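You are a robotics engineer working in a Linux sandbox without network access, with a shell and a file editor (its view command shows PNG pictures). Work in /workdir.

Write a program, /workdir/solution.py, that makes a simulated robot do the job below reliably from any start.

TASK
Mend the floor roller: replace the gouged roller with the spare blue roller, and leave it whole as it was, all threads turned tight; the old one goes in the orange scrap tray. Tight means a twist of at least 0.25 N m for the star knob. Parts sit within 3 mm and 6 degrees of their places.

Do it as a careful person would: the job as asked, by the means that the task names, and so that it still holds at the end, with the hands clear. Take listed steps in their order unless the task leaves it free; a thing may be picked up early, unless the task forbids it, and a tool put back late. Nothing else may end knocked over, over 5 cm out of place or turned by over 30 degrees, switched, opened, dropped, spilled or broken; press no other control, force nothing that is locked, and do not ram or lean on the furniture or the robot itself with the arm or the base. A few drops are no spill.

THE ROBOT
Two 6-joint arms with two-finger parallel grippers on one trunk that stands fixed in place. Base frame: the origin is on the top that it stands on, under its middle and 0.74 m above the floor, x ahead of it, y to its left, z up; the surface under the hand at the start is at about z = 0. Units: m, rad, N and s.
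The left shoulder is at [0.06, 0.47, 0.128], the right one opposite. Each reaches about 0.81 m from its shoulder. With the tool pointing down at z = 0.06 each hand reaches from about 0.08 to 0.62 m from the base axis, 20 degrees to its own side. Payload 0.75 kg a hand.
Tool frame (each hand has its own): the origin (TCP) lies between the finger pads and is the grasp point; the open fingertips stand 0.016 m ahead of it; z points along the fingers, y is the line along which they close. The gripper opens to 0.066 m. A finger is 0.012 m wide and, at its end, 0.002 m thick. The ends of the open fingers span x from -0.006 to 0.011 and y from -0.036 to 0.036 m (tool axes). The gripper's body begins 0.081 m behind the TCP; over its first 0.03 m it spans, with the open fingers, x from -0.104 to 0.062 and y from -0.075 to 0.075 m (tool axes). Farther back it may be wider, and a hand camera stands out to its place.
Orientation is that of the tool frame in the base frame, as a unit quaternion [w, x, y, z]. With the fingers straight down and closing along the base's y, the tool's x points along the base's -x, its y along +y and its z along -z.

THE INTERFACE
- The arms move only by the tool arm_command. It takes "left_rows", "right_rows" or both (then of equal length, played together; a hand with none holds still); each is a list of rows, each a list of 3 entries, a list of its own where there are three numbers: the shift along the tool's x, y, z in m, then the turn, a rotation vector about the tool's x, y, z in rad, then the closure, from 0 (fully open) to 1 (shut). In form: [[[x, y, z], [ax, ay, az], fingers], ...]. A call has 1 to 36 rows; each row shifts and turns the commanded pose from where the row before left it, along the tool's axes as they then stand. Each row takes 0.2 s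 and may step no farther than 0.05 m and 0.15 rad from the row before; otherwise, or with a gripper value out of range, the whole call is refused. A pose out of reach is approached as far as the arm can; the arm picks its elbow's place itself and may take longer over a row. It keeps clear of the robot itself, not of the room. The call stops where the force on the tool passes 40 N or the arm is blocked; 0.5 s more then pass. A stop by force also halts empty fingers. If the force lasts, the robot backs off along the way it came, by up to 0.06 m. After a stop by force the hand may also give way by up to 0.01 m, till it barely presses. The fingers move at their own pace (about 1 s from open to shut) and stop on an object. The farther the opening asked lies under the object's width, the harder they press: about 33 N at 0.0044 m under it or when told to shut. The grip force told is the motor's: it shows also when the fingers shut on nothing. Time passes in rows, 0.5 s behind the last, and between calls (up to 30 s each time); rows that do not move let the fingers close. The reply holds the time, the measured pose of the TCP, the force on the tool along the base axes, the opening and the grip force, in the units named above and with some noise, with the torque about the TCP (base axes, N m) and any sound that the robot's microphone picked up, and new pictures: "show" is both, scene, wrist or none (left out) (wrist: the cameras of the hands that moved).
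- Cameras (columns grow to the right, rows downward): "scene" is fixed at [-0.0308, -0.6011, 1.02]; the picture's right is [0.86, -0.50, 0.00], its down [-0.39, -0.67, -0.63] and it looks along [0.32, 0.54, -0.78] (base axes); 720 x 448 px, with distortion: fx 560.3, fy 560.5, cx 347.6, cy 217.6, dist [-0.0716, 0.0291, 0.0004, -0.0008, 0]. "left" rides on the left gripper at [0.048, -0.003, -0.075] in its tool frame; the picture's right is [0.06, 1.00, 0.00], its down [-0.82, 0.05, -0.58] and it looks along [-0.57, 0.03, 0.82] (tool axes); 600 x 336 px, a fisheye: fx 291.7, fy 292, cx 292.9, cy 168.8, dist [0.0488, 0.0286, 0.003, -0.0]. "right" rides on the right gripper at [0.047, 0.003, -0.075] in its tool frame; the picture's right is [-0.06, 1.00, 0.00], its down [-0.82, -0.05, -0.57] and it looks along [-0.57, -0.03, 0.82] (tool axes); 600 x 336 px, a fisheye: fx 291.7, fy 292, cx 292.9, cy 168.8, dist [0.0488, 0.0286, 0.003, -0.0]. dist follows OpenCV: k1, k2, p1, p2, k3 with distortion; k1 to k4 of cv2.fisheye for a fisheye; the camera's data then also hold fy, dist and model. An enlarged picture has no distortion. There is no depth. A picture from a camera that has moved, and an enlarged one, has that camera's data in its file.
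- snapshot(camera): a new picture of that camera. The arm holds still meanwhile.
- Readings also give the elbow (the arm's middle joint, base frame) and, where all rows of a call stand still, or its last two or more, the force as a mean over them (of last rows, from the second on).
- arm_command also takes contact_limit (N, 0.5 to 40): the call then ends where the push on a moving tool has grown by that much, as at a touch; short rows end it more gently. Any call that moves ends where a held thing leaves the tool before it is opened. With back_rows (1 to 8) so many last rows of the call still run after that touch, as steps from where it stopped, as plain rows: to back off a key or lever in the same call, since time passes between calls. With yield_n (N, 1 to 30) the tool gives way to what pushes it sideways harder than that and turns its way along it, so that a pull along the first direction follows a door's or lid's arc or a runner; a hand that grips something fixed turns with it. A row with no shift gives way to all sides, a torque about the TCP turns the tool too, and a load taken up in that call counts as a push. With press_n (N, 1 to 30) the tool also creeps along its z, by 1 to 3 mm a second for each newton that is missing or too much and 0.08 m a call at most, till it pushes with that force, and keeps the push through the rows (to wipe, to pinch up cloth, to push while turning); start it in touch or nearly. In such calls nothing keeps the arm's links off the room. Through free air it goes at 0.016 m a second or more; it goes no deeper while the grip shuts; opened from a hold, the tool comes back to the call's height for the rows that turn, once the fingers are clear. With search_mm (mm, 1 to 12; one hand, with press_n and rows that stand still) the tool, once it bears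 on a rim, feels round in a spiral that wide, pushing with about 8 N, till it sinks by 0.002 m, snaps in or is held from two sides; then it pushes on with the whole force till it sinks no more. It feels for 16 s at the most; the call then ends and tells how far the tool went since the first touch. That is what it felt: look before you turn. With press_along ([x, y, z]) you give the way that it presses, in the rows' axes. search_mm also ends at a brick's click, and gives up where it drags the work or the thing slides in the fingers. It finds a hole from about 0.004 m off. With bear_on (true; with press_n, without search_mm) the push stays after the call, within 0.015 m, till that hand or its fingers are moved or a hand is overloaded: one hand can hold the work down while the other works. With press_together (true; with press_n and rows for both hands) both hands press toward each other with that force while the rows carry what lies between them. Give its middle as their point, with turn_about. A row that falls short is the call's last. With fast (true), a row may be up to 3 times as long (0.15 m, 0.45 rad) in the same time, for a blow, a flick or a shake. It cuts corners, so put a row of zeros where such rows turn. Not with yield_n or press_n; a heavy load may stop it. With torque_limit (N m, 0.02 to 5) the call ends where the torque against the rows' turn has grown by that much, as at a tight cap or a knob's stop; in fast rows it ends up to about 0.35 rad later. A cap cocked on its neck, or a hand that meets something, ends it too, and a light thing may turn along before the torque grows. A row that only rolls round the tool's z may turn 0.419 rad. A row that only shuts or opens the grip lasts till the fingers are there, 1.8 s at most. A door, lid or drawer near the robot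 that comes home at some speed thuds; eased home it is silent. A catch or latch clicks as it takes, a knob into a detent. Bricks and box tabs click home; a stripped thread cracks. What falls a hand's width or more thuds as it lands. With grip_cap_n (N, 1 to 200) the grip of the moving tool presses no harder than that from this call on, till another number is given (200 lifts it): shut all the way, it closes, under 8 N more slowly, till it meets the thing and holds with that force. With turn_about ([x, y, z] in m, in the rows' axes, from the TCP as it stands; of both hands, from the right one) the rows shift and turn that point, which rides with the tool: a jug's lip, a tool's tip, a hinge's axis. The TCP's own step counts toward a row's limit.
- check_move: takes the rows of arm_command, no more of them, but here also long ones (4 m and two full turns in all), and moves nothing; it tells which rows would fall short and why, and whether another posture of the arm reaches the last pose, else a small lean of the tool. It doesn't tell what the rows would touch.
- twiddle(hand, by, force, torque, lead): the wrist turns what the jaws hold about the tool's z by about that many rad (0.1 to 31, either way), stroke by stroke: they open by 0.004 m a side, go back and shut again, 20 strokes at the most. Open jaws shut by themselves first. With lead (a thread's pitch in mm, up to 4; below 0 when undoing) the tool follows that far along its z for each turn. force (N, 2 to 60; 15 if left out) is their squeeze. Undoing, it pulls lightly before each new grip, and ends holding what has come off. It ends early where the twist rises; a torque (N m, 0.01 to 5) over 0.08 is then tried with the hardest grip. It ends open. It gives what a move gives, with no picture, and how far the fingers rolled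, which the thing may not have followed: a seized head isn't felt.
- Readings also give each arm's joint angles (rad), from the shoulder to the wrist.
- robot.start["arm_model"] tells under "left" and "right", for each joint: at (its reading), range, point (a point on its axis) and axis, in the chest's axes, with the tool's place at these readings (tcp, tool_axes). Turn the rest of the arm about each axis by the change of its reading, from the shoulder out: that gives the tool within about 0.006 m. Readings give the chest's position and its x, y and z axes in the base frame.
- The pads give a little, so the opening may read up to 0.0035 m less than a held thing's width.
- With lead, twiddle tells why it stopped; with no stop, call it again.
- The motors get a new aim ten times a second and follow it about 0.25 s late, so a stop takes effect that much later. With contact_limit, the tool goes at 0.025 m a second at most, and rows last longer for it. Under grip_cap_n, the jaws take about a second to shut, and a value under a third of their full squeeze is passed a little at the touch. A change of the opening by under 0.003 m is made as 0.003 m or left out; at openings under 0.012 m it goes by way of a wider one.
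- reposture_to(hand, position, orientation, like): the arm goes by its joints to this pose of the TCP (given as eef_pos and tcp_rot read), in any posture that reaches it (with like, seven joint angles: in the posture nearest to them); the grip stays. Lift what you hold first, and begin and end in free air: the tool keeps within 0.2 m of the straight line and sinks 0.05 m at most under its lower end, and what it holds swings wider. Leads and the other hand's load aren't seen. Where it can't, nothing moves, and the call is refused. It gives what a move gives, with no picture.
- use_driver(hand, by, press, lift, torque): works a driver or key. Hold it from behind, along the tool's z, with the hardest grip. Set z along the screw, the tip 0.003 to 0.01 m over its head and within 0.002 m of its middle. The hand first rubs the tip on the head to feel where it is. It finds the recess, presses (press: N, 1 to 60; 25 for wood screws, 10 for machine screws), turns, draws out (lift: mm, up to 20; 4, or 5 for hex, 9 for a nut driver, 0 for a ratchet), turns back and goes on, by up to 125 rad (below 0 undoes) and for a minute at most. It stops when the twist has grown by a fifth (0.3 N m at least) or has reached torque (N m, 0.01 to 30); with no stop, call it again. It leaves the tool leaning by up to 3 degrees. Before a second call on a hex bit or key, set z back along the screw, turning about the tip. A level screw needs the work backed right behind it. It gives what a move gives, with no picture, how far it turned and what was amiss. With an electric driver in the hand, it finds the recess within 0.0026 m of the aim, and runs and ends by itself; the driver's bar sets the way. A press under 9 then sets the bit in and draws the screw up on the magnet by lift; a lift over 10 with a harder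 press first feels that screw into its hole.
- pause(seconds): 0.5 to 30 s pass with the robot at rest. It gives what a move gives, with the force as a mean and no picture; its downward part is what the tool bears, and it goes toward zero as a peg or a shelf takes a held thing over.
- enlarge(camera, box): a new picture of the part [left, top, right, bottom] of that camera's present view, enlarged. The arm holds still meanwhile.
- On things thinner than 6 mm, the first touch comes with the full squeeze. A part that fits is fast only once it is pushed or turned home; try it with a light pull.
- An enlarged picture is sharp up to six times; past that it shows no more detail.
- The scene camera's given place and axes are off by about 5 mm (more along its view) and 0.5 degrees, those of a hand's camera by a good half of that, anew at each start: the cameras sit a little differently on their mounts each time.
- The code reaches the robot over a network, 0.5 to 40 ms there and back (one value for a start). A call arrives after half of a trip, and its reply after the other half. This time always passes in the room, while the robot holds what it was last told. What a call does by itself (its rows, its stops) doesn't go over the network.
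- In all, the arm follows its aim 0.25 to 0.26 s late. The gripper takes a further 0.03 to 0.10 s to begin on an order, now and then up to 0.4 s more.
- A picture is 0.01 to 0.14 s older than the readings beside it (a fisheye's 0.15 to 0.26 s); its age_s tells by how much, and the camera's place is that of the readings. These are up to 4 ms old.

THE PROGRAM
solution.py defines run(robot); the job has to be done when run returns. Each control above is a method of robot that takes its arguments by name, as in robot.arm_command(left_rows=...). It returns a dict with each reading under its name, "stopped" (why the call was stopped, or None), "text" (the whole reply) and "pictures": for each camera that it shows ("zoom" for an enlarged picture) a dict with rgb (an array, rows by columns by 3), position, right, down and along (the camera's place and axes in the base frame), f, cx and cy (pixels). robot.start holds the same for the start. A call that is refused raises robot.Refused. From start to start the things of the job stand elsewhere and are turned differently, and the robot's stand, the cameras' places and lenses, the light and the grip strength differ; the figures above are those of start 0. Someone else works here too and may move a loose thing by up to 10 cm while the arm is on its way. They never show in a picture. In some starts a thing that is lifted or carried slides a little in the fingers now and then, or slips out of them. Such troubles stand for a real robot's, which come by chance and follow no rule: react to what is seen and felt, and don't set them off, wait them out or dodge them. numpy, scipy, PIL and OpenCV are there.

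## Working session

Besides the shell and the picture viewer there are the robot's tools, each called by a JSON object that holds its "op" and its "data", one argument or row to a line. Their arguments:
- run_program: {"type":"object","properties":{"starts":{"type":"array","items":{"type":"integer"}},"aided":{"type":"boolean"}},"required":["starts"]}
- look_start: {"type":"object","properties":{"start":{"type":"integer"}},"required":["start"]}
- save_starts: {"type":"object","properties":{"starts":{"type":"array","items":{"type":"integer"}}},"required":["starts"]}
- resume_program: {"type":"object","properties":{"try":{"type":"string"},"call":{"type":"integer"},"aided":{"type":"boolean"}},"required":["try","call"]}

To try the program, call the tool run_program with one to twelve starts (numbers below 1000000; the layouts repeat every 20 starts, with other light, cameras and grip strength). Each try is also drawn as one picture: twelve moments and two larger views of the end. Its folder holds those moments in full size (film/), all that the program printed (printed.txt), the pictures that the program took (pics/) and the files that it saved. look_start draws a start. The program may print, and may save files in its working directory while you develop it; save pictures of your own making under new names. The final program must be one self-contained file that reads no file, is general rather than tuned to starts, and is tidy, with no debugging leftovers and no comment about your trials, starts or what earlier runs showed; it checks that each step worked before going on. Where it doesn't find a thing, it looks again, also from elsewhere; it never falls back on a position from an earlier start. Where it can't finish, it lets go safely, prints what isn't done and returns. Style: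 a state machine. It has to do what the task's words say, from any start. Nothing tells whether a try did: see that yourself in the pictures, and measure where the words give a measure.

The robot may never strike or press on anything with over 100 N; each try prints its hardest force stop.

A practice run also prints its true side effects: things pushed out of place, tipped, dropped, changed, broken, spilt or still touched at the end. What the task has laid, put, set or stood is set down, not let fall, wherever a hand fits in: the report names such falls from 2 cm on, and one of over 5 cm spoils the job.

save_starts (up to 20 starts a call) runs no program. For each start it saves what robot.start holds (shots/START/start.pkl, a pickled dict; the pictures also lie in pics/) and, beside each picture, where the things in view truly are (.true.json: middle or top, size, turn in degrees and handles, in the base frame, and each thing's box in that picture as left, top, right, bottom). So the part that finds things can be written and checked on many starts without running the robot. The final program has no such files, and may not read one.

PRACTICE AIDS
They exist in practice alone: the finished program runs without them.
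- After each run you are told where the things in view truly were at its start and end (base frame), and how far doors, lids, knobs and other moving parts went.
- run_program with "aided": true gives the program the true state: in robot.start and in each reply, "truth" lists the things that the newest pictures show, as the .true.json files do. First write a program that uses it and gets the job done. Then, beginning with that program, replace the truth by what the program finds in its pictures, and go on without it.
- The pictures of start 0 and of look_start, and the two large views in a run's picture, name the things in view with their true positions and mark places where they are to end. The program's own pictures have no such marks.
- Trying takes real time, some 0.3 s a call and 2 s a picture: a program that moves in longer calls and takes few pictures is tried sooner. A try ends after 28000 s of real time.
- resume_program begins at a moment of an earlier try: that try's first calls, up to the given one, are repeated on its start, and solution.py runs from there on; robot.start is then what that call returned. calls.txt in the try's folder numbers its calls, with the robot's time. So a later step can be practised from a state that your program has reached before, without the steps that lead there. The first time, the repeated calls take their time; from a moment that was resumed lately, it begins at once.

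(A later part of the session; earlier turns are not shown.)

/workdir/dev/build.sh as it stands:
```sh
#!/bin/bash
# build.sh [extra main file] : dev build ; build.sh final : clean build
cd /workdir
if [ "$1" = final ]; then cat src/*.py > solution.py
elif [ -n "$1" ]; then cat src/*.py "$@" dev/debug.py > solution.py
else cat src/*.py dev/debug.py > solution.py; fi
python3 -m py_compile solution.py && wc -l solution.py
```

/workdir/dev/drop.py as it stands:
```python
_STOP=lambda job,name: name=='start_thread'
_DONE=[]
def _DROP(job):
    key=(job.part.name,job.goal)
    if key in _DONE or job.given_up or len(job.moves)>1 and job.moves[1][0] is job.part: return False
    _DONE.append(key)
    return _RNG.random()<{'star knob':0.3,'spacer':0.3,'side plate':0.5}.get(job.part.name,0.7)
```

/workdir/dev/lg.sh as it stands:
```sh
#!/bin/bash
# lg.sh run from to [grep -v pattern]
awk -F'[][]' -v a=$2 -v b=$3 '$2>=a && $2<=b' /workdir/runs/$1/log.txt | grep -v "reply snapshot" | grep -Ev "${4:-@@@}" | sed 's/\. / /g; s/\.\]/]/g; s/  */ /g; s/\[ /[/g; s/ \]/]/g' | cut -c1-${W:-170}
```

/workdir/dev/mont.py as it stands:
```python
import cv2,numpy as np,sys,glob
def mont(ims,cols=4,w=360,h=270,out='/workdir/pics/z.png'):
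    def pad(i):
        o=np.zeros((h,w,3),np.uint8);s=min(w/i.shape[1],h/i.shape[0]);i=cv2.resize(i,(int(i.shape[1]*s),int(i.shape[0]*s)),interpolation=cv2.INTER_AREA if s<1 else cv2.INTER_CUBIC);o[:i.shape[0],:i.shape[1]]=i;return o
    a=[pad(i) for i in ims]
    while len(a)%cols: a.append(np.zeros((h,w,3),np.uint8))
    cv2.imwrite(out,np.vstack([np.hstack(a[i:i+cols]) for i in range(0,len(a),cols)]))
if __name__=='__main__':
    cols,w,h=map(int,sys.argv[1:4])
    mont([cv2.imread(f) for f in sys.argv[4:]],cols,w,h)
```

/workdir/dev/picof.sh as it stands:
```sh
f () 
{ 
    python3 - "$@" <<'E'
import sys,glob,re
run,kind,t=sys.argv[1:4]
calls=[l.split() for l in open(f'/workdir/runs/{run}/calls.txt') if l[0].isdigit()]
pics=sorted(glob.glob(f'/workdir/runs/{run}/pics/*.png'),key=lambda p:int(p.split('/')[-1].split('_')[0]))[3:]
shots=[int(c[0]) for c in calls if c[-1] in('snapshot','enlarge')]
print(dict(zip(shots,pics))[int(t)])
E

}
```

{"op": "run_program", "data": {
  "starts": [111,119,124,128,133,135,136,138,142,146,149,150]
}}

```text
start 111: the program ran to its end; ended at 642 s after 350 calls; force stops 0; side effects: none; picture: runs/022_start111/film.png
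truly, at the start (base frame, m): blue roller middle [0.25, 0.0, 0.049], turned -90.0 degrees; nylon spacer middle [0.25, 0.0, 0.082], turned -90.0 degrees; spare blue roller middle [0.329, 0.092, 0.029], turned 100.0 degrees; blue roller middle [0.25, 0.0, 0.181], turned -90.0 degrees; side plate bar middle [0.271, 0.0, 0.215], turned -90.0 degrees; star knob middle [0.25, 0.0, 0.233], turned -90.0 degrees; gouged roller middle [0.25, 0.0, 0.115], turned -90.0 degrees; scrap top [0.318, -0.135, 0.004], turned -88.0 degrees; roller leaflet middle [0.447, 0.366, 0.133], turned -72.0 degrees
truly, at the end (base frame, m): blue roller middle [0.25, 0.0, 0.049], turned -90.0 degrees; nylon spacer middle [0.25, 0.0, 0.082], turned -90.0 degrees; spare blue roller middle [0.25, 0.0, 0.115], turned 174.0 degrees; blue roller middle [0.25, 0.0, 0.181], turned -108.0 degrees; side plate bar middle [0.272, 0.001, 0.215], turned -90.0 degrees; star knob middle [0.25, 0.0, 0.233], turned -116.0 degrees; gouged roller middle [0.321, -0.133, 0.033], turned -92.0 degrees; scrap top [0.318, -0.135, 0.004], turned -89.0 degrees; roller leaflet middle [0.447, 0.366, 0.133], turned -72.0 degrees
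The floor roller is mended.
real 922 s, calls 350

start 119: the program ran to its end; ended at 648 s after 359 calls; force stops 0; side effects: none; picture: runs/022_start119/film.png
truly, at the start (base frame, m): blue roller middle [0.25, 0.1, 0.049], turned -90.0 degrees; nylon spacer middle [0.25, 0.1, 0.082], turned -90.0 degrees; spare blue roller middle [0.291, -0.032, 0.029], turned 175.0 degrees; nylon spacer middle [0.25, 0.1, 0.148], turned -90.0 degrees; blue roller middle [0.25, 0.1, 0.181], turned -90.0 degrees; side plate bar middle [0.271, 0.1, 0.215], turned -90.0 degrees; star knob middle [0.25, 0.1, 0.233], turned -90.0 degrees; gouged roller middle [0.25, 0.1, 0.115], turned -90.0 degrees; scrap top [0.35, -0.17, 0.004], turned -90.0 degrees; roller leaflet middle [0.487, 0.385, 0.133], turned -99.0 degrees; hand roller frame middle [0.4, 0.1, 0.121], turned -90.0 degrees; orange scrap tray middle [0.35, -0.17, 0.015], turned -90.0 degrees
truly, at the end (base frame, m): blue roller middle [0.25, 0.1, 0.049], turned -90.0 degrees; spare blue roller middle [0.25, 0.101, 0.115], turned -163.0 degrees; blue roller middle [0.25, 0.1, 0.181], turned -100.0 degrees; side plate bar middle [0.271, 0.1, 0.215], turned -91.0 degrees; star knob middle [0.25, 0.1, 0.233], turned -162.0 degrees; gouged roller middle [0.355, -0.168, 0.033], turned -120.0 degrees; scrap top [0.35, -0.17, 0.004], turned -90.0 degrees; roller leaflet middle [0.487, 0.385, 0.133], turned -99.0 degrees; hand roller frame middle [0.399, 0.1, 0.121], turned -90.0 degrees
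The floor roller is mended.
real 937 s, calls 359

start 124: the program ran to its end; ended at 676 s after 403 calls; force stops 0; side effects: none; picture: runs/022_start124/film.png
truly, at the start (base frame, m): blue roller middle [0.3, 0.0, 0.049], turned -90.0 degrees; nylon spacer middle [0.3, 0.0, 0.082], turned -90.0 degrees; spare blue roller middle [0.199, -0.067, 0.029], turned -21.0 degrees; nylon spacer middle [0.3, 0.0, 0.148], turned -90.0 degrees; blue roller middle [0.3, 0.0, 0.181], turned -90.0 degrees; side plate bar middle [0.321, 0.0, 0.215], turned -90.0 degrees; star knob middle [0.3, 0.0, 0.233], turned -90.0 degrees; gouged roller middle [0.3, 0.0, 0.115], turned -90.0 degrees; scrap top [0.253, -0.28, 0.004], turned 46.0 degrees; hand roller frame middle [0.45, 0.0, 0.121], turned -90.0 degrees; roller leaflet middle [0.528, 0.359, 0.133], turned -106.0 degrees; orange scrap tray middle [0.253, -0.28, 0.015], turned 46.0 degrees
truly, at the end (base frame, m): blue roller middle [0.3, 0.0, 0.049], turned -90.0 degrees; nylon spacer middle [0.3, 0.0, 0.082], turned -90.0 degrees; spare blue roller middle [0.301, 0.001, 0.115], turned -30.0 degrees; nylon spacer middle [0.301, 0.0, 0.148], turned -89.0 degrees; blue roller middle [0.301, 0.0, 0.181], turned -90.0 degrees; side plate bar middle [0.321, 0.0, 0.215], turned -90.0 degrees; star knob middle [0.3, 0.0, 0.233], turned -176.0 degrees; gouged roller middle [0.252, -0.28, 0.033], turned -135.0 degrees; scrap top [0.253, -0.28, 0.004], turned 46.0 degrees; roller leaflet middle [0.528, 0.359, 0.133], turned -106.0 degrees; orange scrap tray middle [0.253, -0.28, 0.015], turned 46.0 degrees
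The floor roller is mended.
real 1028 s, calls 403

start 128: the program ran to its end; ended at 664 s after 378 calls; force stops 0; side effects: none; picture: runs/022_start128/film.png
truly, at the start (base frame, m): blue roller middle [0.15, 0.0, 0.049], turned -90.0 degrees; spare blue roller middle [0.14, -0.09, 0.029], turned -157.0 degrees; blue roller middle [0.15, 0.0, 0.181], turned -90.0 degrees; side plate bar middle [0.171, 0.0, 0.215], turned -90.0 degrees; star knob middle [0.15, 0.0, 0.233], turned -90.0 degrees; gouged roller middle [0.15, 0.0, 0.115], turned -90.0 degrees; scrap top [0.25, -0.27, 0.004], turned -90.0 degrees; hand roller frame middle [0.3, 0.0, 0.121], turned -90.0 degrees; roller leaflet middle [0.454, 0.277, 0.133], turned -82.0 degrees; orange scrap tray middle [0.25, -0.27, 0.015], turned -90.0 degrees
truly, at the end (base frame, m): blue roller middle [0.15, 0.001, 0.049], turned -90.0 degrees; spare blue roller middle [0.15, 0.0, 0.115], turned -167.0 degrees; blue roller middle [0.15, 0.0, 0.181], turned -92.0 degrees; side plate bar middle [0.171, 0.0, 0.215], turned -90.0 degrees; star knob middle [0.15, 0.0, 0.233], turned -114.0 degrees; gouged roller middle [0.252, -0.277, 0.033], turned -126.0 degrees; scrap top [0.25, -0.27, 0.004], turned -90.0 degrees; roller leaflet middle [0.454, 0.277, 0.133], turned -82.0 degrees; orange scrap tray middle [0.25, -0.27, 0.015], turned -90.0 degrees
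The floor roller is mended.
real 978 s, calls 378

start 133: the program ran to its end; ended at 655 s after 370 calls; force stops 0; side effects: none; picture: runs/022_start133/film.png
truly, at the start (base frame, m): blue roller middle [0.25, 0.05, 0.049], turned -90.0 degrees; nylon spacer middle [0.25, 0.05, 0.082], turned -90.0 degrees; spare blue roller middle [0.277, -0.048, 0.029], turned -110.0 degrees; nylon spacer middle [0.25, 0.05, 0.148], turned -90.0 degrees; blue roller middle [0.25, 0.05, 0.181], turned -90.0 degrees; side plate bar middle [0.271, 0.05, 0.215], turned -90.0 degrees; star knob middle [0.25, 0.05, 0.233], turned -90.0 degrees; gouged roller middle [0.25, 0.05, 0.115], turned -90.0 degrees; scrap top [0.294, -0.187, 0.004], turned -1.0 degrees; roller leaflet middle [0.478, 0.388, 0.133], turned -82.0 degrees; orange scrap tray middle [0.294, -0.187, 0.015], turned -1.0 degrees
truly, at the end (base frame, m): blue roller middle [0.25, 0.05, 0.049], turned -90.0 degrees; nylon spacer middle [0.25, 0.051, 0.082], turned -90.0 degrees; spare blue roller middle [0.25, 0.05, 0.115], turned -119.0 degrees; nylon spacer middle [0.25, 0.05, 0.148], turned -99.0 degrees; blue roller middle [0.25, 0.05, 0.181], turned -91.0 degrees; side plate bar middle [0.271, 0.05, 0.215], turned -89.0 degrees; star knob middle [0.25, 0.05, 0.233], turned -114.0 degrees; gouged roller middle [0.299, -0.185, 0.033], turned -147.0 degrees; scrap top [0.294, -0.187, 0.004], turned -1.0 degrees; roller leaflet middle [0.478, 0.388, 0.133], turned -82.0 degrees
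The floor roller is mended.
real 952 s, calls 370

start 135: the program ran to its end; ended at 690 s after 385 calls; force stops 0; side effects: none; picture: runs/022_start135/film.png
truly, at the start (base frame, m): blue roller middle [0.3, 0.05, 0.049], turned -90.0 degrees; nylon spacer middle [0.3, 0.05, 0.082], turned -90.0 degrees; spare blue roller middle [0.336, 0.148, 0.029], turned -44.0 degrees; nylon spacer middle [0.3, 0.05, 0.148], turned -90.0 degrees; blue roller middle [0.3, 0.05, 0.181], turned -90.0 degrees; side plate bar middle [0.321, 0.05, 0.215], turned -90.0 degrees; star knob middle [0.3, 0.05, 0.233], turned -90.0 degrees; gouged roller middle [0.3, 0.05, 0.115], turned -90.0 degrees; scrap top [0.217, -0.165, 0.004], turned 165.0 degrees; hand roller frame middle [0.45, 0.05, 0.121], turned -90.0 degrees; roller leaflet middle [0.544, 0.405, 0.133], turned -104.0 degrees; orange scrap tray middle [0.217, -0.165, 0.015], turned 165.0 degrees
truly, at the end (base frame, m): blue roller middle [0.3, 0.05, 0.049], turned -90.0 degrees; nylon spacer middle [0.3, 0.05, 0.082], turned -90.0 degrees; spare blue roller middle [0.3, 0.05, 0.115], turned 25.0 degrees; nylon spacer middle [0.3, 0.05, 0.148], turned -92.0 degrees; blue roller middle [0.3, 0.05, 0.181], turned -101.0 degrees; side plate bar middle [0.321, 0.051, 0.215], turned -90.0 degrees; star knob middle [0.3, 0.05, 0.233], turned -81.0 degrees; gouged roller middle [0.222, -0.165, 0.033], turned -156.0 degrees; scrap top [0.217, -0.165, 0.004], turned 164.0 degrees; roller leaflet middle [0.544, 0.405, 0.133], turned -104.0 degrees
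The floor roller is mended.
real 981 s, calls 385

start 136: the program ran to its end; ended at 680 s after 393 calls; force stops 0; side effects: none; picture: runs/022_start136/film.png
truly, at the start (base frame, m): blue roller middle [0.25, 0.1, 0.049], turned -90.0 degrees; nylon spacer middle [0.25, 0.1, 0.082], turned -90.0 degrees; spare blue roller middle [0.31, -0.02, 0.029], turned -154.0 degrees; nylon spacer middle [0.25, 0.1, 0.148], turned -90.0 degrees; blue roller middle [0.25, 0.1, 0.181], turned -90.0 degrees; side plate bar middle [0.271, 0.1, 0.215], turned -90.0 degrees; star knob middle [0.25, 0.1, 0.233], turned -90.0 degrees; gouged roller middle [0.25, 0.1, 0.115], turned -90.0 degrees; scrap top [0.35, -0.17, 0.004], turned -90.0 degrees; roller leaflet middle [0.439, 0.42, 0.133], turned -98.0 degrees; hand roller frame middle [0.4, 0.1, 0.121], turned -90.0 degrees; orange scrap tray middle [0.35, -0.17, 0.015], turned -90.0 degrees
truly, at the end (base frame, m): blue roller middle [0.25, 0.1, 0.049], turned -90.0 degrees; nylon spacer middle [0.25, 0.1, 0.082], turned -90.0 degrees; spare blue roller middle [0.251, 0.101, 0.115], turned -144.0 degrees; nylon spacer middle [0.25, 0.1, 0.148], turned -91.0 degrees; blue roller middle [0.25, 0.101, 0.181], turned -100.0 degrees; side plate bar middle [0.271, 0.1, 0.215], turned -90.0 degrees; star knob middle [0.25, 0.1, 0.233], turned -172.0 degrees; gouged roller middle [0.355, -0.172, 0.033], turned -123.0 degrees; scrap top [0.35, -0.17, 0.004], turned -90.0 degrees; roller leaflet middle [0.439, 0.42, 0.133], turned -98.0 degrees; hand roller frame middle [0.4, 0.1, 0.121], turned -90.0 degrees
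The floor roller is mended.
real 1028 s, calls 393

start 138: the program ran to its end; ended at 653 s after 360 calls; force stops 0; side effects: none; picture: runs/022_start138/film.png
truly, at the start (base frame, m): blue roller middle [0.15, 0.0, 0.049], turned -90.0 degrees; spare blue roller middle [0.144, -0.123, 0.029], turned -161.0 degrees; blue roller middle [0.15, 0.0, 0.181], turned -90.0 degrees; side plate bar middle [0.171, 0.0, 0.215], turned -90.0 degrees; star knob middle [0.15, 0.0, 0.233], turned -90.0 degrees; gouged roller middle [0.15, 0.0, 0.115], turned -90.0 degrees; scrap top [0.25, -0.27, 0.004], turned -90.0 degrees; roller leaflet middle [0.385, 0.361, 0.133], turned -73.0 degrees; hand roller frame middle [0.3, 0.0, 0.121], turned -90.0 degrees; orange scrap tray middle [0.25, -0.27, 0.015], turned -90.0 degrees
truly, at the end (base frame, m): blue roller middle [0.15, 0.0, 0.049], turned -90.0 degrees; spare blue roller middle [0.15, 0.0, 0.115], turned -149.0 degrees; blue roller middle [0.15, 0.0, 0.181], turned -88.0 degrees; side plate bar middle [0.171, 0.0, 0.215], turned -90.0 degrees; star knob middle [0.15, 0.0, 0.233], turned -111.0 degrees; gouged roller middle [0.238, -0.27, 0.033], turned -128.0 degrees; scrap top [0.25, -0.27, 0.004], turned -90.0 degrees; roller leaflet middle [0.385, 0.361, 0.133], turned -73.0 degrees; orange scrap tray middle [0.25, -0.27, 0.015], turned -90.0 degrees
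The floor roller is mended.
real 997 s, calls 360

start 142: the program ran to its end; ended at 639 s after 356 calls; force stops 0; side effects: none; picture: runs/022_start142/film.png
truly, at the start (base frame, m): blue roller middle [0.3, 0.1, 0.049], turned -90.0 degrees; nylon spacer middle [0.3, 0.1, 0.082], turned -90.0 degrees; spare blue roller middle [0.346, -0.012, 0.029], turned 83.0 degrees; nylon spacer middle [0.3, 0.1, 0.148], turned -90.0 degrees; blue roller middle [0.3, 0.1, 0.181], turned -90.0 degrees; side plate bar middle [0.321, 0.1, 0.215], turned -90.0 degrees; star knob middle [0.3, 0.1, 0.233], turned -90.0 degrees; gouged roller middle [0.3, 0.1, 0.115], turned -90.0 degrees; scrap top [0.291, -0.152, 0.004], turned 47.0 degrees; hand roller frame middle [0.45, 0.1, 0.121], turned -90.0 degrees
truly, at the end (base frame, m): blue roller middle [0.3, 0.1, 0.049], turned -90.0 degrees; nylon spacer middle [0.3, 0.1, 0.082], turned -90.0 degrees; spare blue roller middle [0.3, 0.1, 0.115], turned 83.0 degrees; nylon spacer middle [0.3, 0.1, 0.148], turned -146.0 degrees; blue roller middle [0.3, 0.1, 0.181], turned -71.0 degrees; side plate bar middle [0.321, 0.1, 0.215], turned -90.0 degrees; star knob middle [0.3, 0.1, 0.233], turned -109.0 degrees; gouged roller middle [0.291, -0.154, 0.033], turned -156.0 degrees; scrap top [0.291, -0.152, 0.004], turned 47.0 degrees; roller leaflet middle [0.566, 0.406, 0.133], turned -86.0 degrees
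The floor roller is mended.
real 952 s, calls 356

start 146: the program ran to its end; ended at 652 s after 360 calls; force stops 0; side effects: none; picture: runs/022_start146/film.png
truly, at the start (base frame, m): blue roller middle [0.25, 0.05, 0.049], turned -90.0 degrees; nylon spacer middle [0.25, 0.05, 0.082], turned -90.0 degrees; spare blue roller middle [0.185, -0.089, 0.029], turned -45.0 degrees; nylon spacer middle [0.25, 0.05, 0.148], turned -90.0 degrees; blue roller middle [0.25, 0.05, 0.181], turned -90.0 degrees; side plate bar middle [0.271, 0.05, 0.215], turned -90.0 degrees; star knob middle [0.25, 0.05, 0.233], turned -90.0 degrees; gouged roller middle [0.25, 0.05, 0.115], turned -90.0 degrees; scrap top [0.35, -0.22, 0.004], turned -90.0 degrees; roller leaflet middle [0.462, 0.381, 0.133], turned -95.0 degrees; orange scrap tray middle [0.35, -0.22, 0.015], turned -90.0 degrees
truly, at the end (base frame, m): blue roller middle [0.25, 0.05, 0.049], turned -90.0 degrees; nylon spacer middle [0.25, 0.05, 0.082], turned -90.0 degrees; spare blue roller middle [0.25, 0.051, 0.115], turned -48.0 degrees; nylon spacer middle [0.25, 0.051, 0.148], turned -81.0 degrees; blue roller middle [0.25, 0.05, 0.181], turned -110.0 degrees; side plate bar middle [0.27, 0.05, 0.215], turned -90.0 degrees; star knob middle [0.25, 0.05, 0.233], turned -107.0 degrees; gouged roller middle [0.353, -0.22, 0.033], turned -112.0 degrees; scrap top [0.35, -0.22, 0.004], turned -90.0 degrees; roller leaflet middle [0.462, 0.381, 0.133], turned -95.0 degrees; orange scrap tray middle [0.35, -0.22, 0.015], turned -90.0 degrees
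The floor roller is mended.
real 973 s, calls 360

start 149: the program ran to its end; ended at 651 s after 360 calls; force stops 0; side effects: none; picture: runs/022_start149/film.png
truly, at the start (base frame, m): blue roller middle [0.25, 0.1, 0.049], turned -90.0 degrees; nylon spacer middle [0.25, 0.1, 0.082], turned -90.0 degrees; spare blue roller middle [0.175, -0.038, 0.029], turned -107.0 degrees; nylon spacer middle [0.25, 0.1, 0.148], turned -90.0 degrees; blue roller middle [0.25, 0.1, 0.181], turned -90.0 degrees; side plate bar middle [0.271, 0.1, 0.215], turned -90.0 degrees; star knob middle [0.25, 0.1, 0.233], turned -90.0 degrees; gouged roller middle [0.25, 0.1, 0.115], turned -90.0 degrees; scrap top [0.35, -0.17, 0.004], turned -90.0 degrees; hand roller frame middle [0.4, 0.1, 0.121], turned -90.0 degrees; roller leaflet middle [0.475, 0.428, 0.133], turned -91.0 degrees; orange scrap tray middle [0.35, -0.17, 0.015], turned -90.0 degrees
truly, at the end (base frame, m): blue roller middle [0.25, 0.1, 0.049], turned -90.0 degrees; nylon spacer middle [0.25, 0.1, 0.082], turned -90.0 degrees; spare blue roller middle [0.25, 0.1, 0.115], turned -127.0 degrees; nylon spacer middle [0.25, 0.1, 0.148], turned -110.0 degrees; blue roller middle [0.25, 0.1, 0.181], turned -101.0 degrees; side plate bar middle [0.271, 0.101, 0.215], turned -90.0 degrees; star knob middle [0.25, 0.1, 0.233], turned -118.0 degrees; gouged roller middle [0.358, -0.168, 0.033], turned -122.0 degrees; scrap top [0.35, -0.17, 0.004], turned -90.0 degrees; roller leaflet middle [0.475, 0.428, 0.133], turned -91.0 degrees
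The floor roller is mended.
real 962 s, calls 360

start 150: the program ran to its end; ended at 687 s after 375 calls; force stops 0; side effects: none; picture: runs/022_start150/film.png
truly, at the start (base frame, m): blue roller middle [0.2, 0.1, 0.049], turned -90.0 degrees; nylon spacer middle [0.2, 0.1, 0.082], turned -90.0 degrees; spare blue roller middle [0.205, -0.027, 0.029], turned -39.0 degrees; nylon spacer middle [0.2, 0.1, 0.148], turned -90.0 degrees; blue roller middle [0.2, 0.1, 0.181], turned -90.0 degrees; side plate bar middle [0.221, 0.1, 0.215], turned -90.0 degrees; star knob middle [0.2, 0.1, 0.233], turned -90.0 degrees; gouged roller middle [0.2, 0.1, 0.115], turned -90.0 degrees; scrap top [0.3, -0.17, 0.004], turned -90.0 degrees; hand roller frame middle [0.35, 0.1, 0.121], turned -90.0 degrees; roller leaflet middle [0.384, 0.392, 0.133], turned -107.0 degrees; orange scrap tray middle [0.3, -0.17, 0.015], turned -90.0 degrees
truly, at the end (base frame, m): blue roller middle [0.2, 0.101, 0.049], turned -90.0 degrees; nylon spacer middle [0.2, 0.101, 0.082], turned -91.0 degrees; spare blue roller middle [0.2, 0.1, 0.115], turned -38.0 degrees; nylon spacer middle [0.2, 0.1, 0.148], turned -82.0 degrees; blue roller middle [0.2, 0.101, 0.181], turned -89.0 degrees; side plate bar middle [0.221, 0.1, 0.215], turned -90.0 degrees; star knob middle [0.2, 0.1, 0.233], turned -107.0 degrees; gouged roller middle [0.297, -0.169, 0.033], turned -125.0 degrees; scrap top [0.3, -0.17, 0.004], turned -90.0 degrees; roller leaflet middle [0.384, 0.392, 0.133], turned -107.0 degrees; hand roller frame middle [0.349, 0.1, 0.121], turned -90.0 degrees
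The floor roller is mended.
real 960 s, calls 375
```

```bash
cd /workdir; dev/py dev/drops.py '022_*' | cut -c1-300; for s in 111 124 138; do echo; awk '/== tighten/{f=1} f' runs/022_start$s/log.txt | grep -E "tighten|go_back" | sed -E 's/miss.*Mz/Mz/' | cut -c1-110 | tail -14; done
```

```text
022_start111  | end finish
022_start119  | end finish
022_start124  | end finish
022_start128  | end finish
022_start133  | end finish
022_start135 found[215, 51, -4] t54 | end finish
022_start136 
  [251] SLIP side plate: found[240, 265, 1] t0.0 <304 start_thread: knob does not go over its stud> | end finish
022_start138  | end finish
022_start142 found[179, 312, 3] t0.0 | end finish
022_start146 
  [110] SLIP outer roller: caught [  0.   0. 152.] lean 0 | end finish
022_start149  | end finish
022_start150  | end finish

[330]   tighten l 1 t 621 [250.   1. 242.] Mz -0.03 t6 -0.03 w 50.4 g 0
[331]   tighten l 1 t 622 [251.   1. 243.]  lead [  0. -29. -18.  -1.  -3.   4.] F [ 1. -3.  0.] Mz 0.05 t6 -0
[332]   tighten l 1 t 623 [251.   2. 243.] Mz 0.48 t6 0.21 w 38.4 g 33
[333]   tighten l 1 t 623 [251.   2. 243.] Mz 0.57 t6 0.30 w 38.4 g 33
[334]   tighten l 1 t 624 [251.   2. 243.] Mz 0.62 t6 0.29 w 38.4 g 34
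[335]   tighten l 1 t 625 [251.   2. 244.] Mz 0.71 t6 0.32 w 38.4 g 33
[336]   tighten l 1 t 626 [252.   1. 244.] Mz 0.66 t6 0.45 w 38.4 g 33
[337]   tighten l 1 t 626 [251.   1. 243.] Mz 0.75 t6 0.59 w 38.2 g 32
[338]   go_back l 4 t 628 [251.   1. 243.] Mz -0.03 t6 0.02 w 50.2 g 0
[340]   tighten l 1 t 630 [252.   1. 243.]  lead [  2. -17. -12.  -0.   1.   1.] F [-0.  3. -0.] Mz -0.05 t6 0
[341]   tighten l 1 t 630 [252.   2. 243.] Mz 0.64 t6 0.36 w 38.4 g 34
[342]   tighten l 1 t 631 [252.   1. 243.] Mz 0.7 t6 0.47 w 38.4 g 33
[343]   tighten l 1 t 632 [252.   1. 243.] Mz 0.84 t6 0.58 w 38.2 g 34
[344]   go_back l 4 t 633 [251.   1. 242.] Mz 0.01 t6 0.04 w 50.2 g 0

[383]   tighten l 1 t 654 [301.   4. 239.] Mz 0.39 t6 0.15 w 36.8 g 32
[384]   tighten l 1 t 655 [301.   5. 239.] Mz 0.38 t6 0.12 w 36.8 g 32
[385]   tighten l 1 t 656 [301.   6. 239.] Mz 0.44 t6 0.18 w 36.8 g 33
[386]   tighten l 1 t 656 [301.   5. 239.] Mz 0.5 t6 0.22 w 36.8 g 33
[387]   tighten l 1 t 657 [301.   5. 239.] Mz 0.6 t6 0.25 w 36.8 g 33
[388]   tighten l 1 t 658 [302.   5. 240.] Mz 0.61 t6 0.26 w 36.8 g 33
[389]   tighten l 1 t 659 [302.   5. 240.] Mz 0.59 t6 0.30 w 36.8 g 32
[390]   go_back l 7 t 661 [299.   3. 245.] Mz 0.01 t6 0.02 w 49.6 g 0
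[392]   tighten l 1 t 662 [299.   4. 244.] Mz -0.02 t6 0.01 w 49.6 g 0
[393]   tighten l 1 t 663 [299.   3. 244.] Mz 0.02 t6 -0.01 w 49.6 g 0
[394]   tighten l 1 t 664 [301.   3. 245.]  lead [ -2.  -6. -14.   2.  -4.  -2.] F [-5.  8.  0.] Mz 0.24 t6 0.
[395]   tighten l 1 t 665 [301.   5. 245.] Mz 0.6 t6 0.37 w 38.4 g 33
[396]   tighten l 1 t 666 [301.   6. 244.] Mz 0.84 t6 0.61 w 38.4 g 33
[397]   go_back l 4 t 668 [300.   4. 244.] Mz -0.06 t6 -0.03 w 50.4 g 0

[340]   tighten l 1 t 631 [157.   3. 243.] Mz -0.06 t6 -0.01 w 50.4 g 0
[341]   tighten l 1 t 632 [158.   3. 244.]  lead [ -1.  -6. -13.   2.  -5.  -1.] F [-1. 11.  2.] Mz -0.07 t6 -
[342]   tighten l 1 t 633 [158.   4. 244.] Mz 0.59 t6 0.23 w 38.5 g 32
[343]   tighten l 1 t 633 [158.   5. 244.] Mz 0.67 t6 0.34 w 38.5 g 32
[344]   tighten l 1 t 634 [158.   4. 244.] Mz 0.73 t6 0.42 w 38.5 g 33
[345]   tighten l 1 t 635 [158.   4. 244.] Mz 0.72 t6 0.41 w 38.5 g 33
[346]   tighten l 1 t 636 [158.   5. 244.] Mz 0.87 t6 0.58 w 38.5 g 33
[347]   go_back l 4 t 637 [158.   3. 243.] Mz -0.1 t6 -0.01 w 50.4 g 0
[349]   tighten l 1 t 639 [158.   3. 244.]  lead [ -0. -17.  -8.   0.  -4.  -2.] F [-1.  0. -0.] Mz 0.09 t6 0.
[350]   tighten l 1 t 640 [158.   4. 244.] Mz 0.51 t6 0.30 w 38.5 g 33
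[351]   tighten l 1 t 640 [158.   4. 244.] Mz 0.66 t6 0.45 w 38.5 g 32
[352]   tighten l 1 t 641 [159.   4. 243.] Mz 0.68 t6 0.53 w 38.5 g 33
[353]   tighten l 1 t 642 [159.   4. 243.] Mz 0.84 t6 0.71 w 38.2 g 33
[354]   go_back l 4 t 644 [158.   3. 243.] Mz -0.07 t6 0.01 w 50.4 g 0
```

View /workdir/runs/022_start124/film.png

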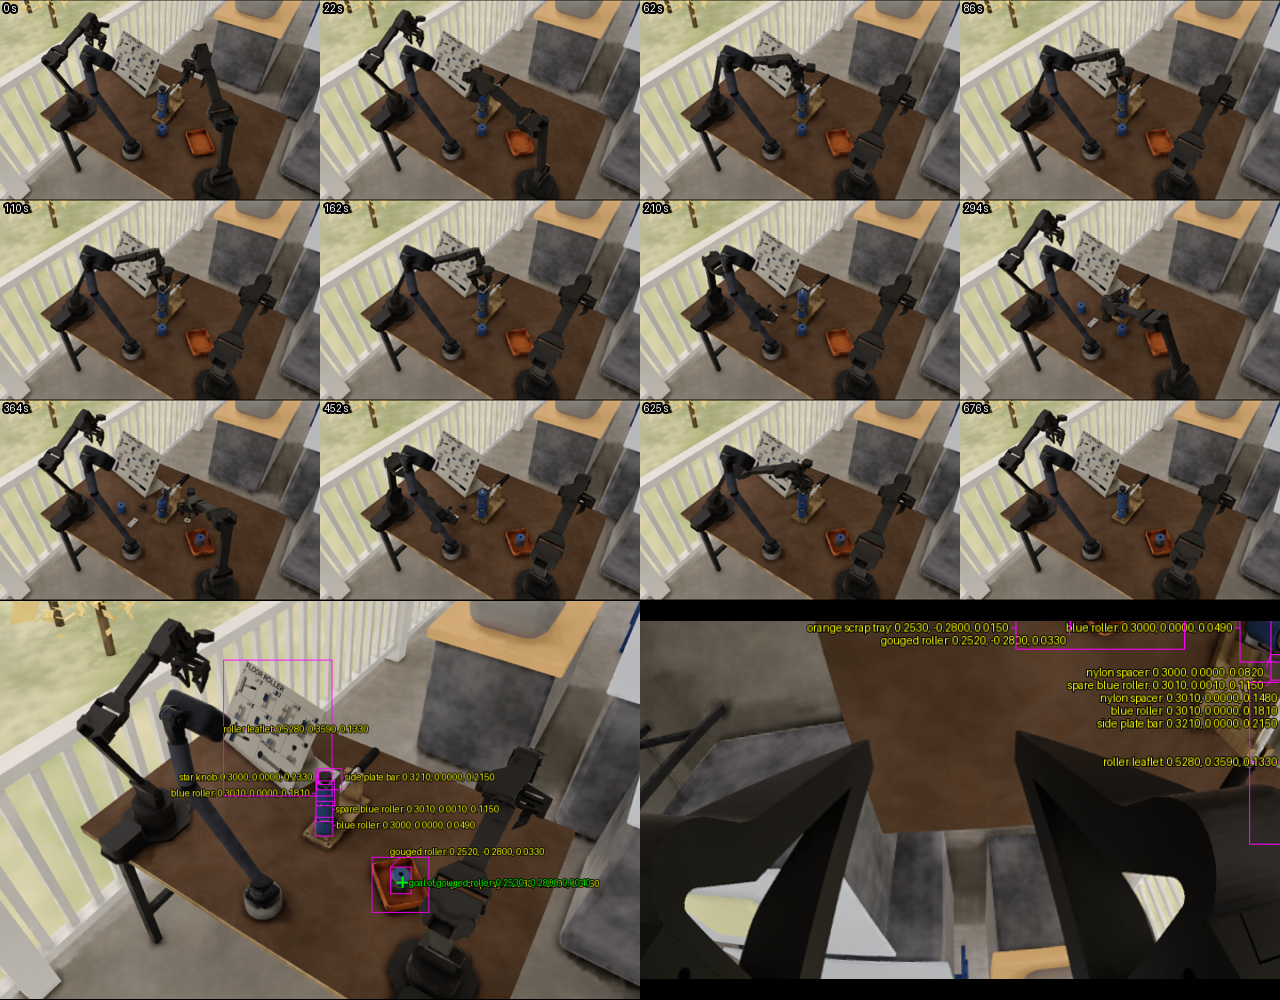

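```bash
cd /workdir; for s in 135 142; do n=$(grep -m1 "== search" runs/022_start$s/log.txt | sed -E 's/\[([0-9]+)\].*/\1/'); echo "--- $s $n"; grep -E "take" runs/022_start$s/log.txt | cut -c1-130; dev/lg.sh 022_start$s $((n-4)) $((n+1)) "colour|sync" | cut -c1-200; done
```

```text
--- 135 258
[3]    reply snapshot None None ['taken']
[7]    reply snapshot None None ['taken']
[10]    reply snapshot None None ['taken']
[23]    reply snapshot None None ['taken']
[26]    reply snapshot None None ['taken']
[31]    take [0.    0.    0.219] -50 put [0.175 0.095 0.   ] -60 left tipped 0.0 
[86]    take [0.    0.    0.211] 0 put [0.1868 0.2195 0.    ] 30 left tipped 0.0 
[102]    take [0.    0.    0.152] 10 put [0.33 0.3  0.  ] 60 left tipped 0.0 
[119]    take [0.    0.    0.144] -20 put [0.085 0.17  0.   ] -60 left tipped 0.0 
[134]    take [0.    0.    0.086] 0 put [ 0.2267 -0.1667  0.004 ] -65 left tipped 0.0 
[145]    reply snapshot None None ['taken']
[150]    take [0.345 0.14  0.   ] -60 put [0.    0.    0.086] 10 left tipped 0.0 
[177]    take [0.0858 0.1675 0.0016] -60 put [0.    0.    0.144] -20 left tipped 0.0 
[208]    take [ 0.3304  0.2994 -0.0004] 69 put [0.    0.    0.152] 10 left tipped 0.0 
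[234]    take [0.187  0.2188 0.0002] 29 put [0.    0.    0.211] 0 left tipped 0.0 
[255]    take [0.1741 0.0956 0.0012] -70 put [0.    0.    0.219] -50 left tipped 0.0 
[261]    reply snapshot None None ['taken']
[262]    reply snapshot None None ['taken']
[265]    reply snapshot None None ['taken']
[266]    take [ 0.2154  0.0507 -0.0035] 139 put [0.255 0.19  0.   ] 180 left tipped 54 
[286]    take [0.2552 0.1905 0.0008] -50 put [0.    0.    0.219] -50 left tipped 0.0 
[254] fit 53 jig score 0.83 n 634 moved [0.6 0 -0.3] [-0 -0.1 -0]
[254] chi2 1
[255] fit 54 PLATE score 0.88 n 273 moved [-0 -0.1 0.1] [0.1 0.7 0.2]
[255] seated side plate 0.88 [-0 -0.1 211.1] tilt [0.7 -0.1] yaw 0
[255] == plan star knob -> axle left t 452 cpu 25
[255] take [0.1741 0.0956 0.0012] -70 put [0 0 0.219] -50 left tipped 0.0 
[255] == find star knob -> axle left t 452 cpu 25
[257] travel l 26 t 460 [173 98 67] miss [-0.8 1.9 -1.8] [0 -0.2 -0.1] lead [0 0 -10 0 3 2] F [-0 -1 4] Mz 0.09 t6 0.12 w 49.9 g 0
[258] fit 55 KNOB score 0.07 n 192 moved [2.7 2 1] [-0.1 0.1 1.3]
[258] fit 56 KNOB score 0.05 n 200 moved [2.6 0.7 0.6] [-0 0.1 -1.4]
[258] fit 57 KNOB score 0.06 n 191 moved [3.3 -0.5 1.1] [0.1 0.2 -14.1]
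[258] == search star knob -> axle left t 460 cpu 26
--- 142 182
[3]    reply snapshot None None ['taken']
[7]    reply snapshot None None ['taken']
[10]    reply snapshot None None ['taken']
[23]    reply snapshot None None ['taken']
[26]    reply snapshot None None ['taken']
[31]    take [0.    0.    0.219] -40 put [0.3   0.245 0.   ] -30 left tipped 0.0 
[88]    take [0.    0.    0.211] 0 put [0.1318 0.1695 0.    ] 30 left tipped 0.0 
[104]    take [0.    0.    0.152] 10 put [0.355 0.345 0.   ] 30 left tipped 0.0 
[120]    take [0.    0.    0.144] -20 put [0.215 0.27  0.   ] -30 left tipped 0.0 
[136]    take [0.    0.    0.086] 20 put [ 0.2958 -0.1492  0.004 ] -45 left tipped 0.0 
[149]    reply snapshot None None ['taken']
[155]    take [ 0.35  -0.005  0.   ] 20 put [0.    0.    0.086] 20 left tipped 0.0 
[179]    take [0.2182 0.2661 0.001 ] -20 put [0.    0.    0.144] -20 left tipped 0.0 
[185]    reply snapshot None None ['taken']
[186]    reply snapshot None None ['taken']
[189]    reply snapshot None None ['taken']
[190]    take [0.1788 0.3123 0.0032] 50 put [0.    0.    0.144] 0 left tipped 0.0 
[217]    take [0.3569 0.344  0.0007] 20 put [0.    0.    0.152] 20 left tipped 0.0 
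[240]    take [0.1312 0.1671 0.0013] 29 put [0.    0.    0.211] 0 left tipped 0.0 
[264]    take [0.3006 0.2434 0.0001] -20 put [0.    0.    0.219] -30 left tipped 0.0 
[178] fit 40 jig score 0.66 n 633 moved [0.1 -0.3 -0.5] [-0 0 0.1]
[178] fit 41 jig score 0.66 n 632 moved [-0 -0 -0] [-0 -0 0]
[178] chi2 1
[179] fit 42 ROLLER score 0.64 n 224 moved [-0.5 0.1 -0.5] [0.5 0.8 -0]
[179] seated spare roller 0.64 [-0.5 -0.1 85.5] tilt [0.9 -0.2] yaw 20
[179] == plan spacer -> axle left t 332 cpu 20
[179] take [0.2182 0.2661 0.001] -20 put [0 0 0.144] -20 left tipped 0.0 
[179] == find spacer -> axle left t 332 cpu 21
[181] travel l 33 t 342 [218 266 65] miss [-0.1 0.2 0.1] [0.1 0 -0.2] lead [0 1 -0 -7 -4 10] F [-1 -2 5] Mz 0.15 t6 0.08 w 45.9 g 0
[182] fit 43 SPACER score 0.01 n 267 moved [0.3 -0 0] [0 0 0]
[182] == search spacer -> axle left t 342 cpu 21
```

```bash
cd /workdir; dev/lg.sh 022_start136 292 318 "colour|sync|chi2" | cut -c1-230
```

```text
[292] grasp l 4 t 492 [110 155 30] miss [-0.6 0.4 -0.9] [0 -0.1 0.1] lead [-7 -3 -0 8 -4 -11] F [-2 -2 5] Mz 0.17 t6 0.09 w 50.0 g 0
[293] grasp l 2 t 493 [110 154 22] miss [-0.1 0.1 -0.7] [0 -0.1 0.2] lead [-7 -4 1 11 -6 -15] F [-1 -3 6] Mz 0.16 t6 0.09 w 50.0 g 0
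[294] grasp l 1 t 494 [110 154 22] lead [-1 -4 1 -10 -3 13] F [-2 -1 7] Mz 0.08 t6 -0.06 w 38.5 g 33
[294] hold [0.2 0 0.8] [0.1 -0.2 0.1]
[294] == lift star knob -> axle left t 494 cpu 31
[295] lift l 4 t 495 [110 155 52] miss [-0.2 0.4 -0.3] [0.2 0 -0] held [-137.9 53.1 29.1] lead [-1 -20 -14 -0 -0 0] F [1 0 -7] Mz -0.08 t6 -0.04 w 38.5 g 33
[295] == bring star knob -> axle left t 495 cpu 31
[297] travel l 19 t 500 [251 103 265] miss [2.4 -0.1 0] [0 -0.1 0.1] held [2.4 -0.1 242] lead [2 -29 5 -1 -6 6] F [5 -11 6] Mz 0.03 t6 0.01 w 38.5 g 33
[298] fit 73 KNOB score 0.59 n 201 moved [2.6 0.1 -0.9] [0.4 -2.1 -6.7]
[298] fit 74 KNOB score 0.56 n 194 moved [2.4 0.9 -0.9] [-0.1 -1 7.8]
[298] fit 75 KNOB score 0.54 n 198 moved [2.7 -0.7 -0.9] [-0.2 -2.9 -25]
[299] fit 76 jig score 0.64 n 742 moved [-1 1 0] [0.1 0.2 -0.3]
[299] fit 77 jig score 0.64 n 745 moved [-0.1 0.1 0] [0 0 -0]
[299] hold [2.9 0.2 -0.1] [0.4 -2.3 0.1]
[299] == thread_on star knob -> axle left t 500 cpu 32
[300] thread_on l 1 t 502 [248 104 265] miss [0.2 -0.3 0.9] [-0.2 -0.2 -0.2] held [0.2 -0.4 241.1] lead [-3 -1 -19 3 7 1] F [-5 9 -8] Mz -0.01 t6 0.00 w 38.5 g 32
[301] hover l 2 t 503 [249 104 256] miss [1.1 -0.5 -1.2] [-0.1 0.1 0.4] held [1.1 -0.6 232.8] lead [0 -6 1 1 -3 -2] F [1 -2 5] Mz 0.01 t6 0.02 w 38.5 g 33
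[302] hover l 1 t 504 [247 105 257] miss [-0.2 0.5 -0.1] [0 0.1 -0.1] held [-0.2 0.5 233.9] lead [4 -25 -1 -1 -3 2] F [4 -12 6] Mz 0.04 t6 -0.01 w 38.5 g 33
[302] == start_thread star knob -> axle left t 504 cpu 32
[303] start_thread l 4 t 505 [247 103 253] miss [-0.4 -1.5 5.3] [-0.8 -0.2 -0.1] held [-0.3 -1.9 229.1] lead [2 1 10 -3 -5 2] F [1 -3 15] Mz 0.04 t6 -0.02 w 38.5 g 33
[304] start_thread l 8 t 507 [252 105 253] miss [2.6 -0.4 5.3] [-0.9 -0.7 0.8] held [2.8 -0.8 229.1] lead [0 4 -13 9 11 -11] F [-4 7 0] Mz 0.08 t6 -0.02 w 38.5 g 33
[304] !! Setback('the knob does not go over its stud')
[304] == recover star knob -> axle left t 507 cpu 32
[304] == lift star knob -> axle left t 507 cpu 32
[305] lift l 3 t 508 [252 105 268] miss [-0 0.4 -0.3] [0 0.1 -0.1] held [2.8 -0.4 244.7] lead [2 -4 -18 -0 1 6] F [-6 8 -8] Mz 0.03 t6 -0.02 w 38.2 g 33
[305] == bring star knob -> axle left t 508 cpu 32
[307] travel l 8 t 512 [247 104 266] miss [-1.5 -0.7 0.8] [0.2 0.2 0.1] held [-1.6 -0.6 242.8] lead [-0 -28 7 5 -13 -9] F [8 -11 5] Mz -0.01 t6 0.06 w 38.2 g 33
[308] fit 78 KNOB score 0.60 n 212 moved [-0.7 -0.1 -0.1] [0.2 -0.1 -9]
[308] fit 79 KNOB score 0.60 n 212 moved [-0.6 -0.3 -0.1] [0.2 0 10.8]
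[308] fit 80 KNOB score 0.59 n 212 moved [-0.6 0.1 -0.1] [-0 -0.3 -28.6]
[309] fit 81 jig score 0.61 n 828 moved [-0.3 0.1 -0] [-0 0.1 -0]
[309] fit 82 jig score 0.61 n 828 moved [-0 -0 0] [-0 0 -0]
[309] hold [2.2 0.1 -0.1] [0.6 -2.3 0.1]
[309] == thread_on star knob -> axle left t 512 cpu 33
[310] thread_on l 1 t 514 [249 104 262] miss [-0.5 -0.6 -1.8] [0.1 -0.1 -0] held [-0.6 -0.5 238.2] lead [-6 -5 -3 7 -1 -4] F [-3 3 -1] Mz 0.05 t6 0.02 w 38.2 g 33
[311] hover l 2 t 514 [250 105 258] miss [0.9 -0.2 0.7] [0.1 0.1 0.2] held [0.8 -0.1 234.7] lead [-2 -31 9 5 -13 -5] F [7 -11 5] Mz -0.04 t6 -0.02 w 38.2 g 33
[312] hover l 1 t 515 [249 104 258] miss [-0.2 -0.6 0.8] [-0.2 -0.1 0.1] held [-0.2 -0.8 234.7] lead [1 -26 3 4 -5 -4] F [6 -10 6] Mz -0.06 t6 -0.01 w 38.2 g 33
[313] hover l 1 t 516 [249 105 258] miss [-0.3 0.2 0.1] [0 -0.1 -0.2] held [-0.3 0.2 234.1] lead [-4 -26 2 5 -5 -0] F [6 -10 4] Mz -0.05 t6 -0.01 w 38.2 g 33
[313] == start_thread star knob -> axle left t 516 cpu 33
[314] start_thread l 4 t 517 [249 106 253] miss [0.1 0.9 5.4] [-0.7 -0.4 0.2] held [0.2 0.6 229.1] lead [-2 -16 5 5 -7 -4] F [4 -8 9] Mz -0.01 t6 0.02 w 38.2 g 33
[315] start_thread l 8 t 520 [250 103 249] miss [-0.4 -0.9 2] [-0.5 0 -0.1] held [-0.5 -1.2 225.8] lead [3 -3 -14 -3 4 -0] F [-7 8 -5] Mz 0.12 t6 -0.04 w 38.2 g 33
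[316] go_back l 7 t 522 [248 103 250] miss [-0.8 -0.2 0.4] [-0.2 0.2 -0.2] lead [3 -25 1 -5 -7 6] F [7 -10 5] Mz -0.09 t6 0.01 w 50.3 g 0
[317] fit 83 KNOB score 0.68 n 230 moved [0.3 0.1 -0.6] [0.5 -0 -10.7]
[317] fit 84 KNOB score 0.67 n 229 moved [0.3 0.1 -0.7] [0.1 0 8]
[317] fit 85 KNOB score 0.66 n 226 moved [0.5 -0.2 -0.8] [-0.1 -0.1 27.4]
[317] seated star knob 0.68 [0.1 -0.3 226.1] tilt [-0.5 0.1] yaw -90
[317] == screw star knob -> axle left t 522 cpu 34
[318] screw l 5 t 524 [250 104 250] miss [0.8 0.5 2.9] [-0.4 0.1 1.2] lead [2 2 -18 1 7 -18] F [-8 8 -0] Mz 0.12 t6 0.12 w 38.5 g 33
```

```bash
cd /workdir; ls runs/022_start135/film runs/022_start135/pics | head -30; . dev/picof.sh; f 022_start135 x 261; f 022_start135 x 265; grep -n "fit 5[89]\|fit 6" runs/022_start135/log.txt | head -20 | cut -c1-140
```

```text
runs/022_start135/film:
00_0s.png
01_21s.png
02_62s.png
03_88s.png
04_128s.png
05_163s.png
06_232s.png
07_292s.png
08_419s.png
09_494s.png
10_644s.png
11_690s.png

runs/022_start135/pics:
000_left.json
000_left.png
000_right.json
000_right.png
000_scene.json
000_scene.png
003_scene.json
003_scene.png
008_right.json
008_right.png
011_right.json
011_right.png
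013_zoom.json
013_zoom.png
016_zoom.json
/workdir/runs/022_start135/pics/302_left.png
/workdir/runs/022_start135/pics/306_left.png
20:[16]    fit 6 jig score 0.65 n 850 moved [ 0. -0. -0.] [-0. -0.  0.]
```

```bash
cd /workdir; R=runs/022_start135; ls $R/pics | grep -E "^30[0-9].*png"; python3 dev/mont.py 3 426 280 $R/film/07_292s.png $R/film/08_419s.png $R/film/09_494s.png $R/pics/302_left.png $R/pics/306_left.png $R/pics/307_zoom.png
```

```text
302_left.png
303_scene.png
306_left.png
307_zoom.png
```

View /workdir/pics/z.png

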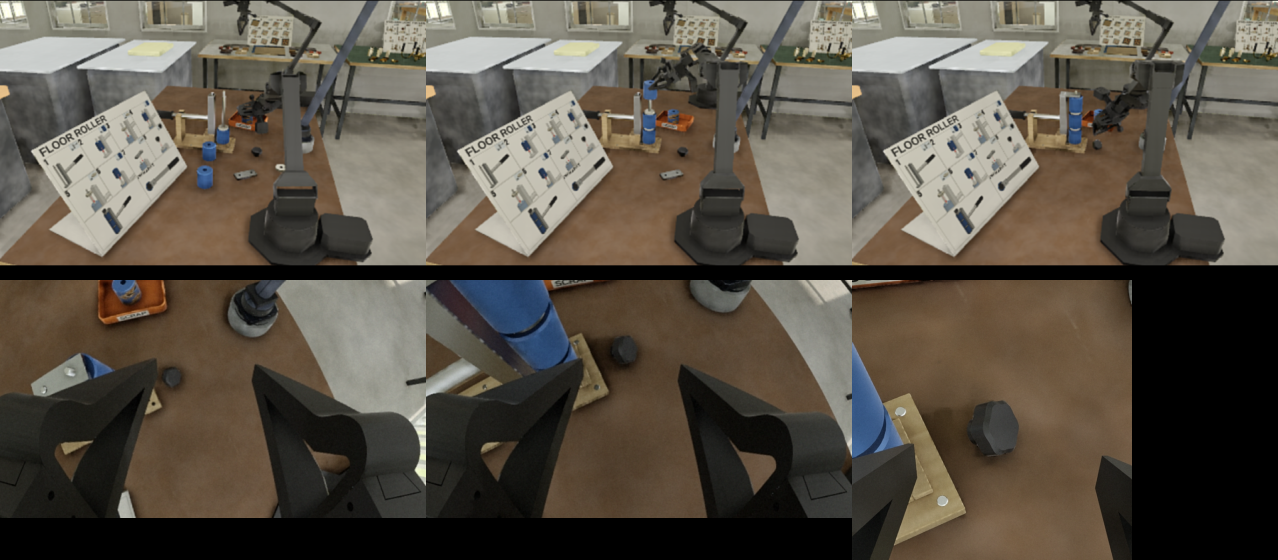

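```bash
cd /workdir; rm -rf src_bak_022; cp -r src src_bak_022; dev/build.sh dev/drop.py
```

```text
2193 solution.py
```

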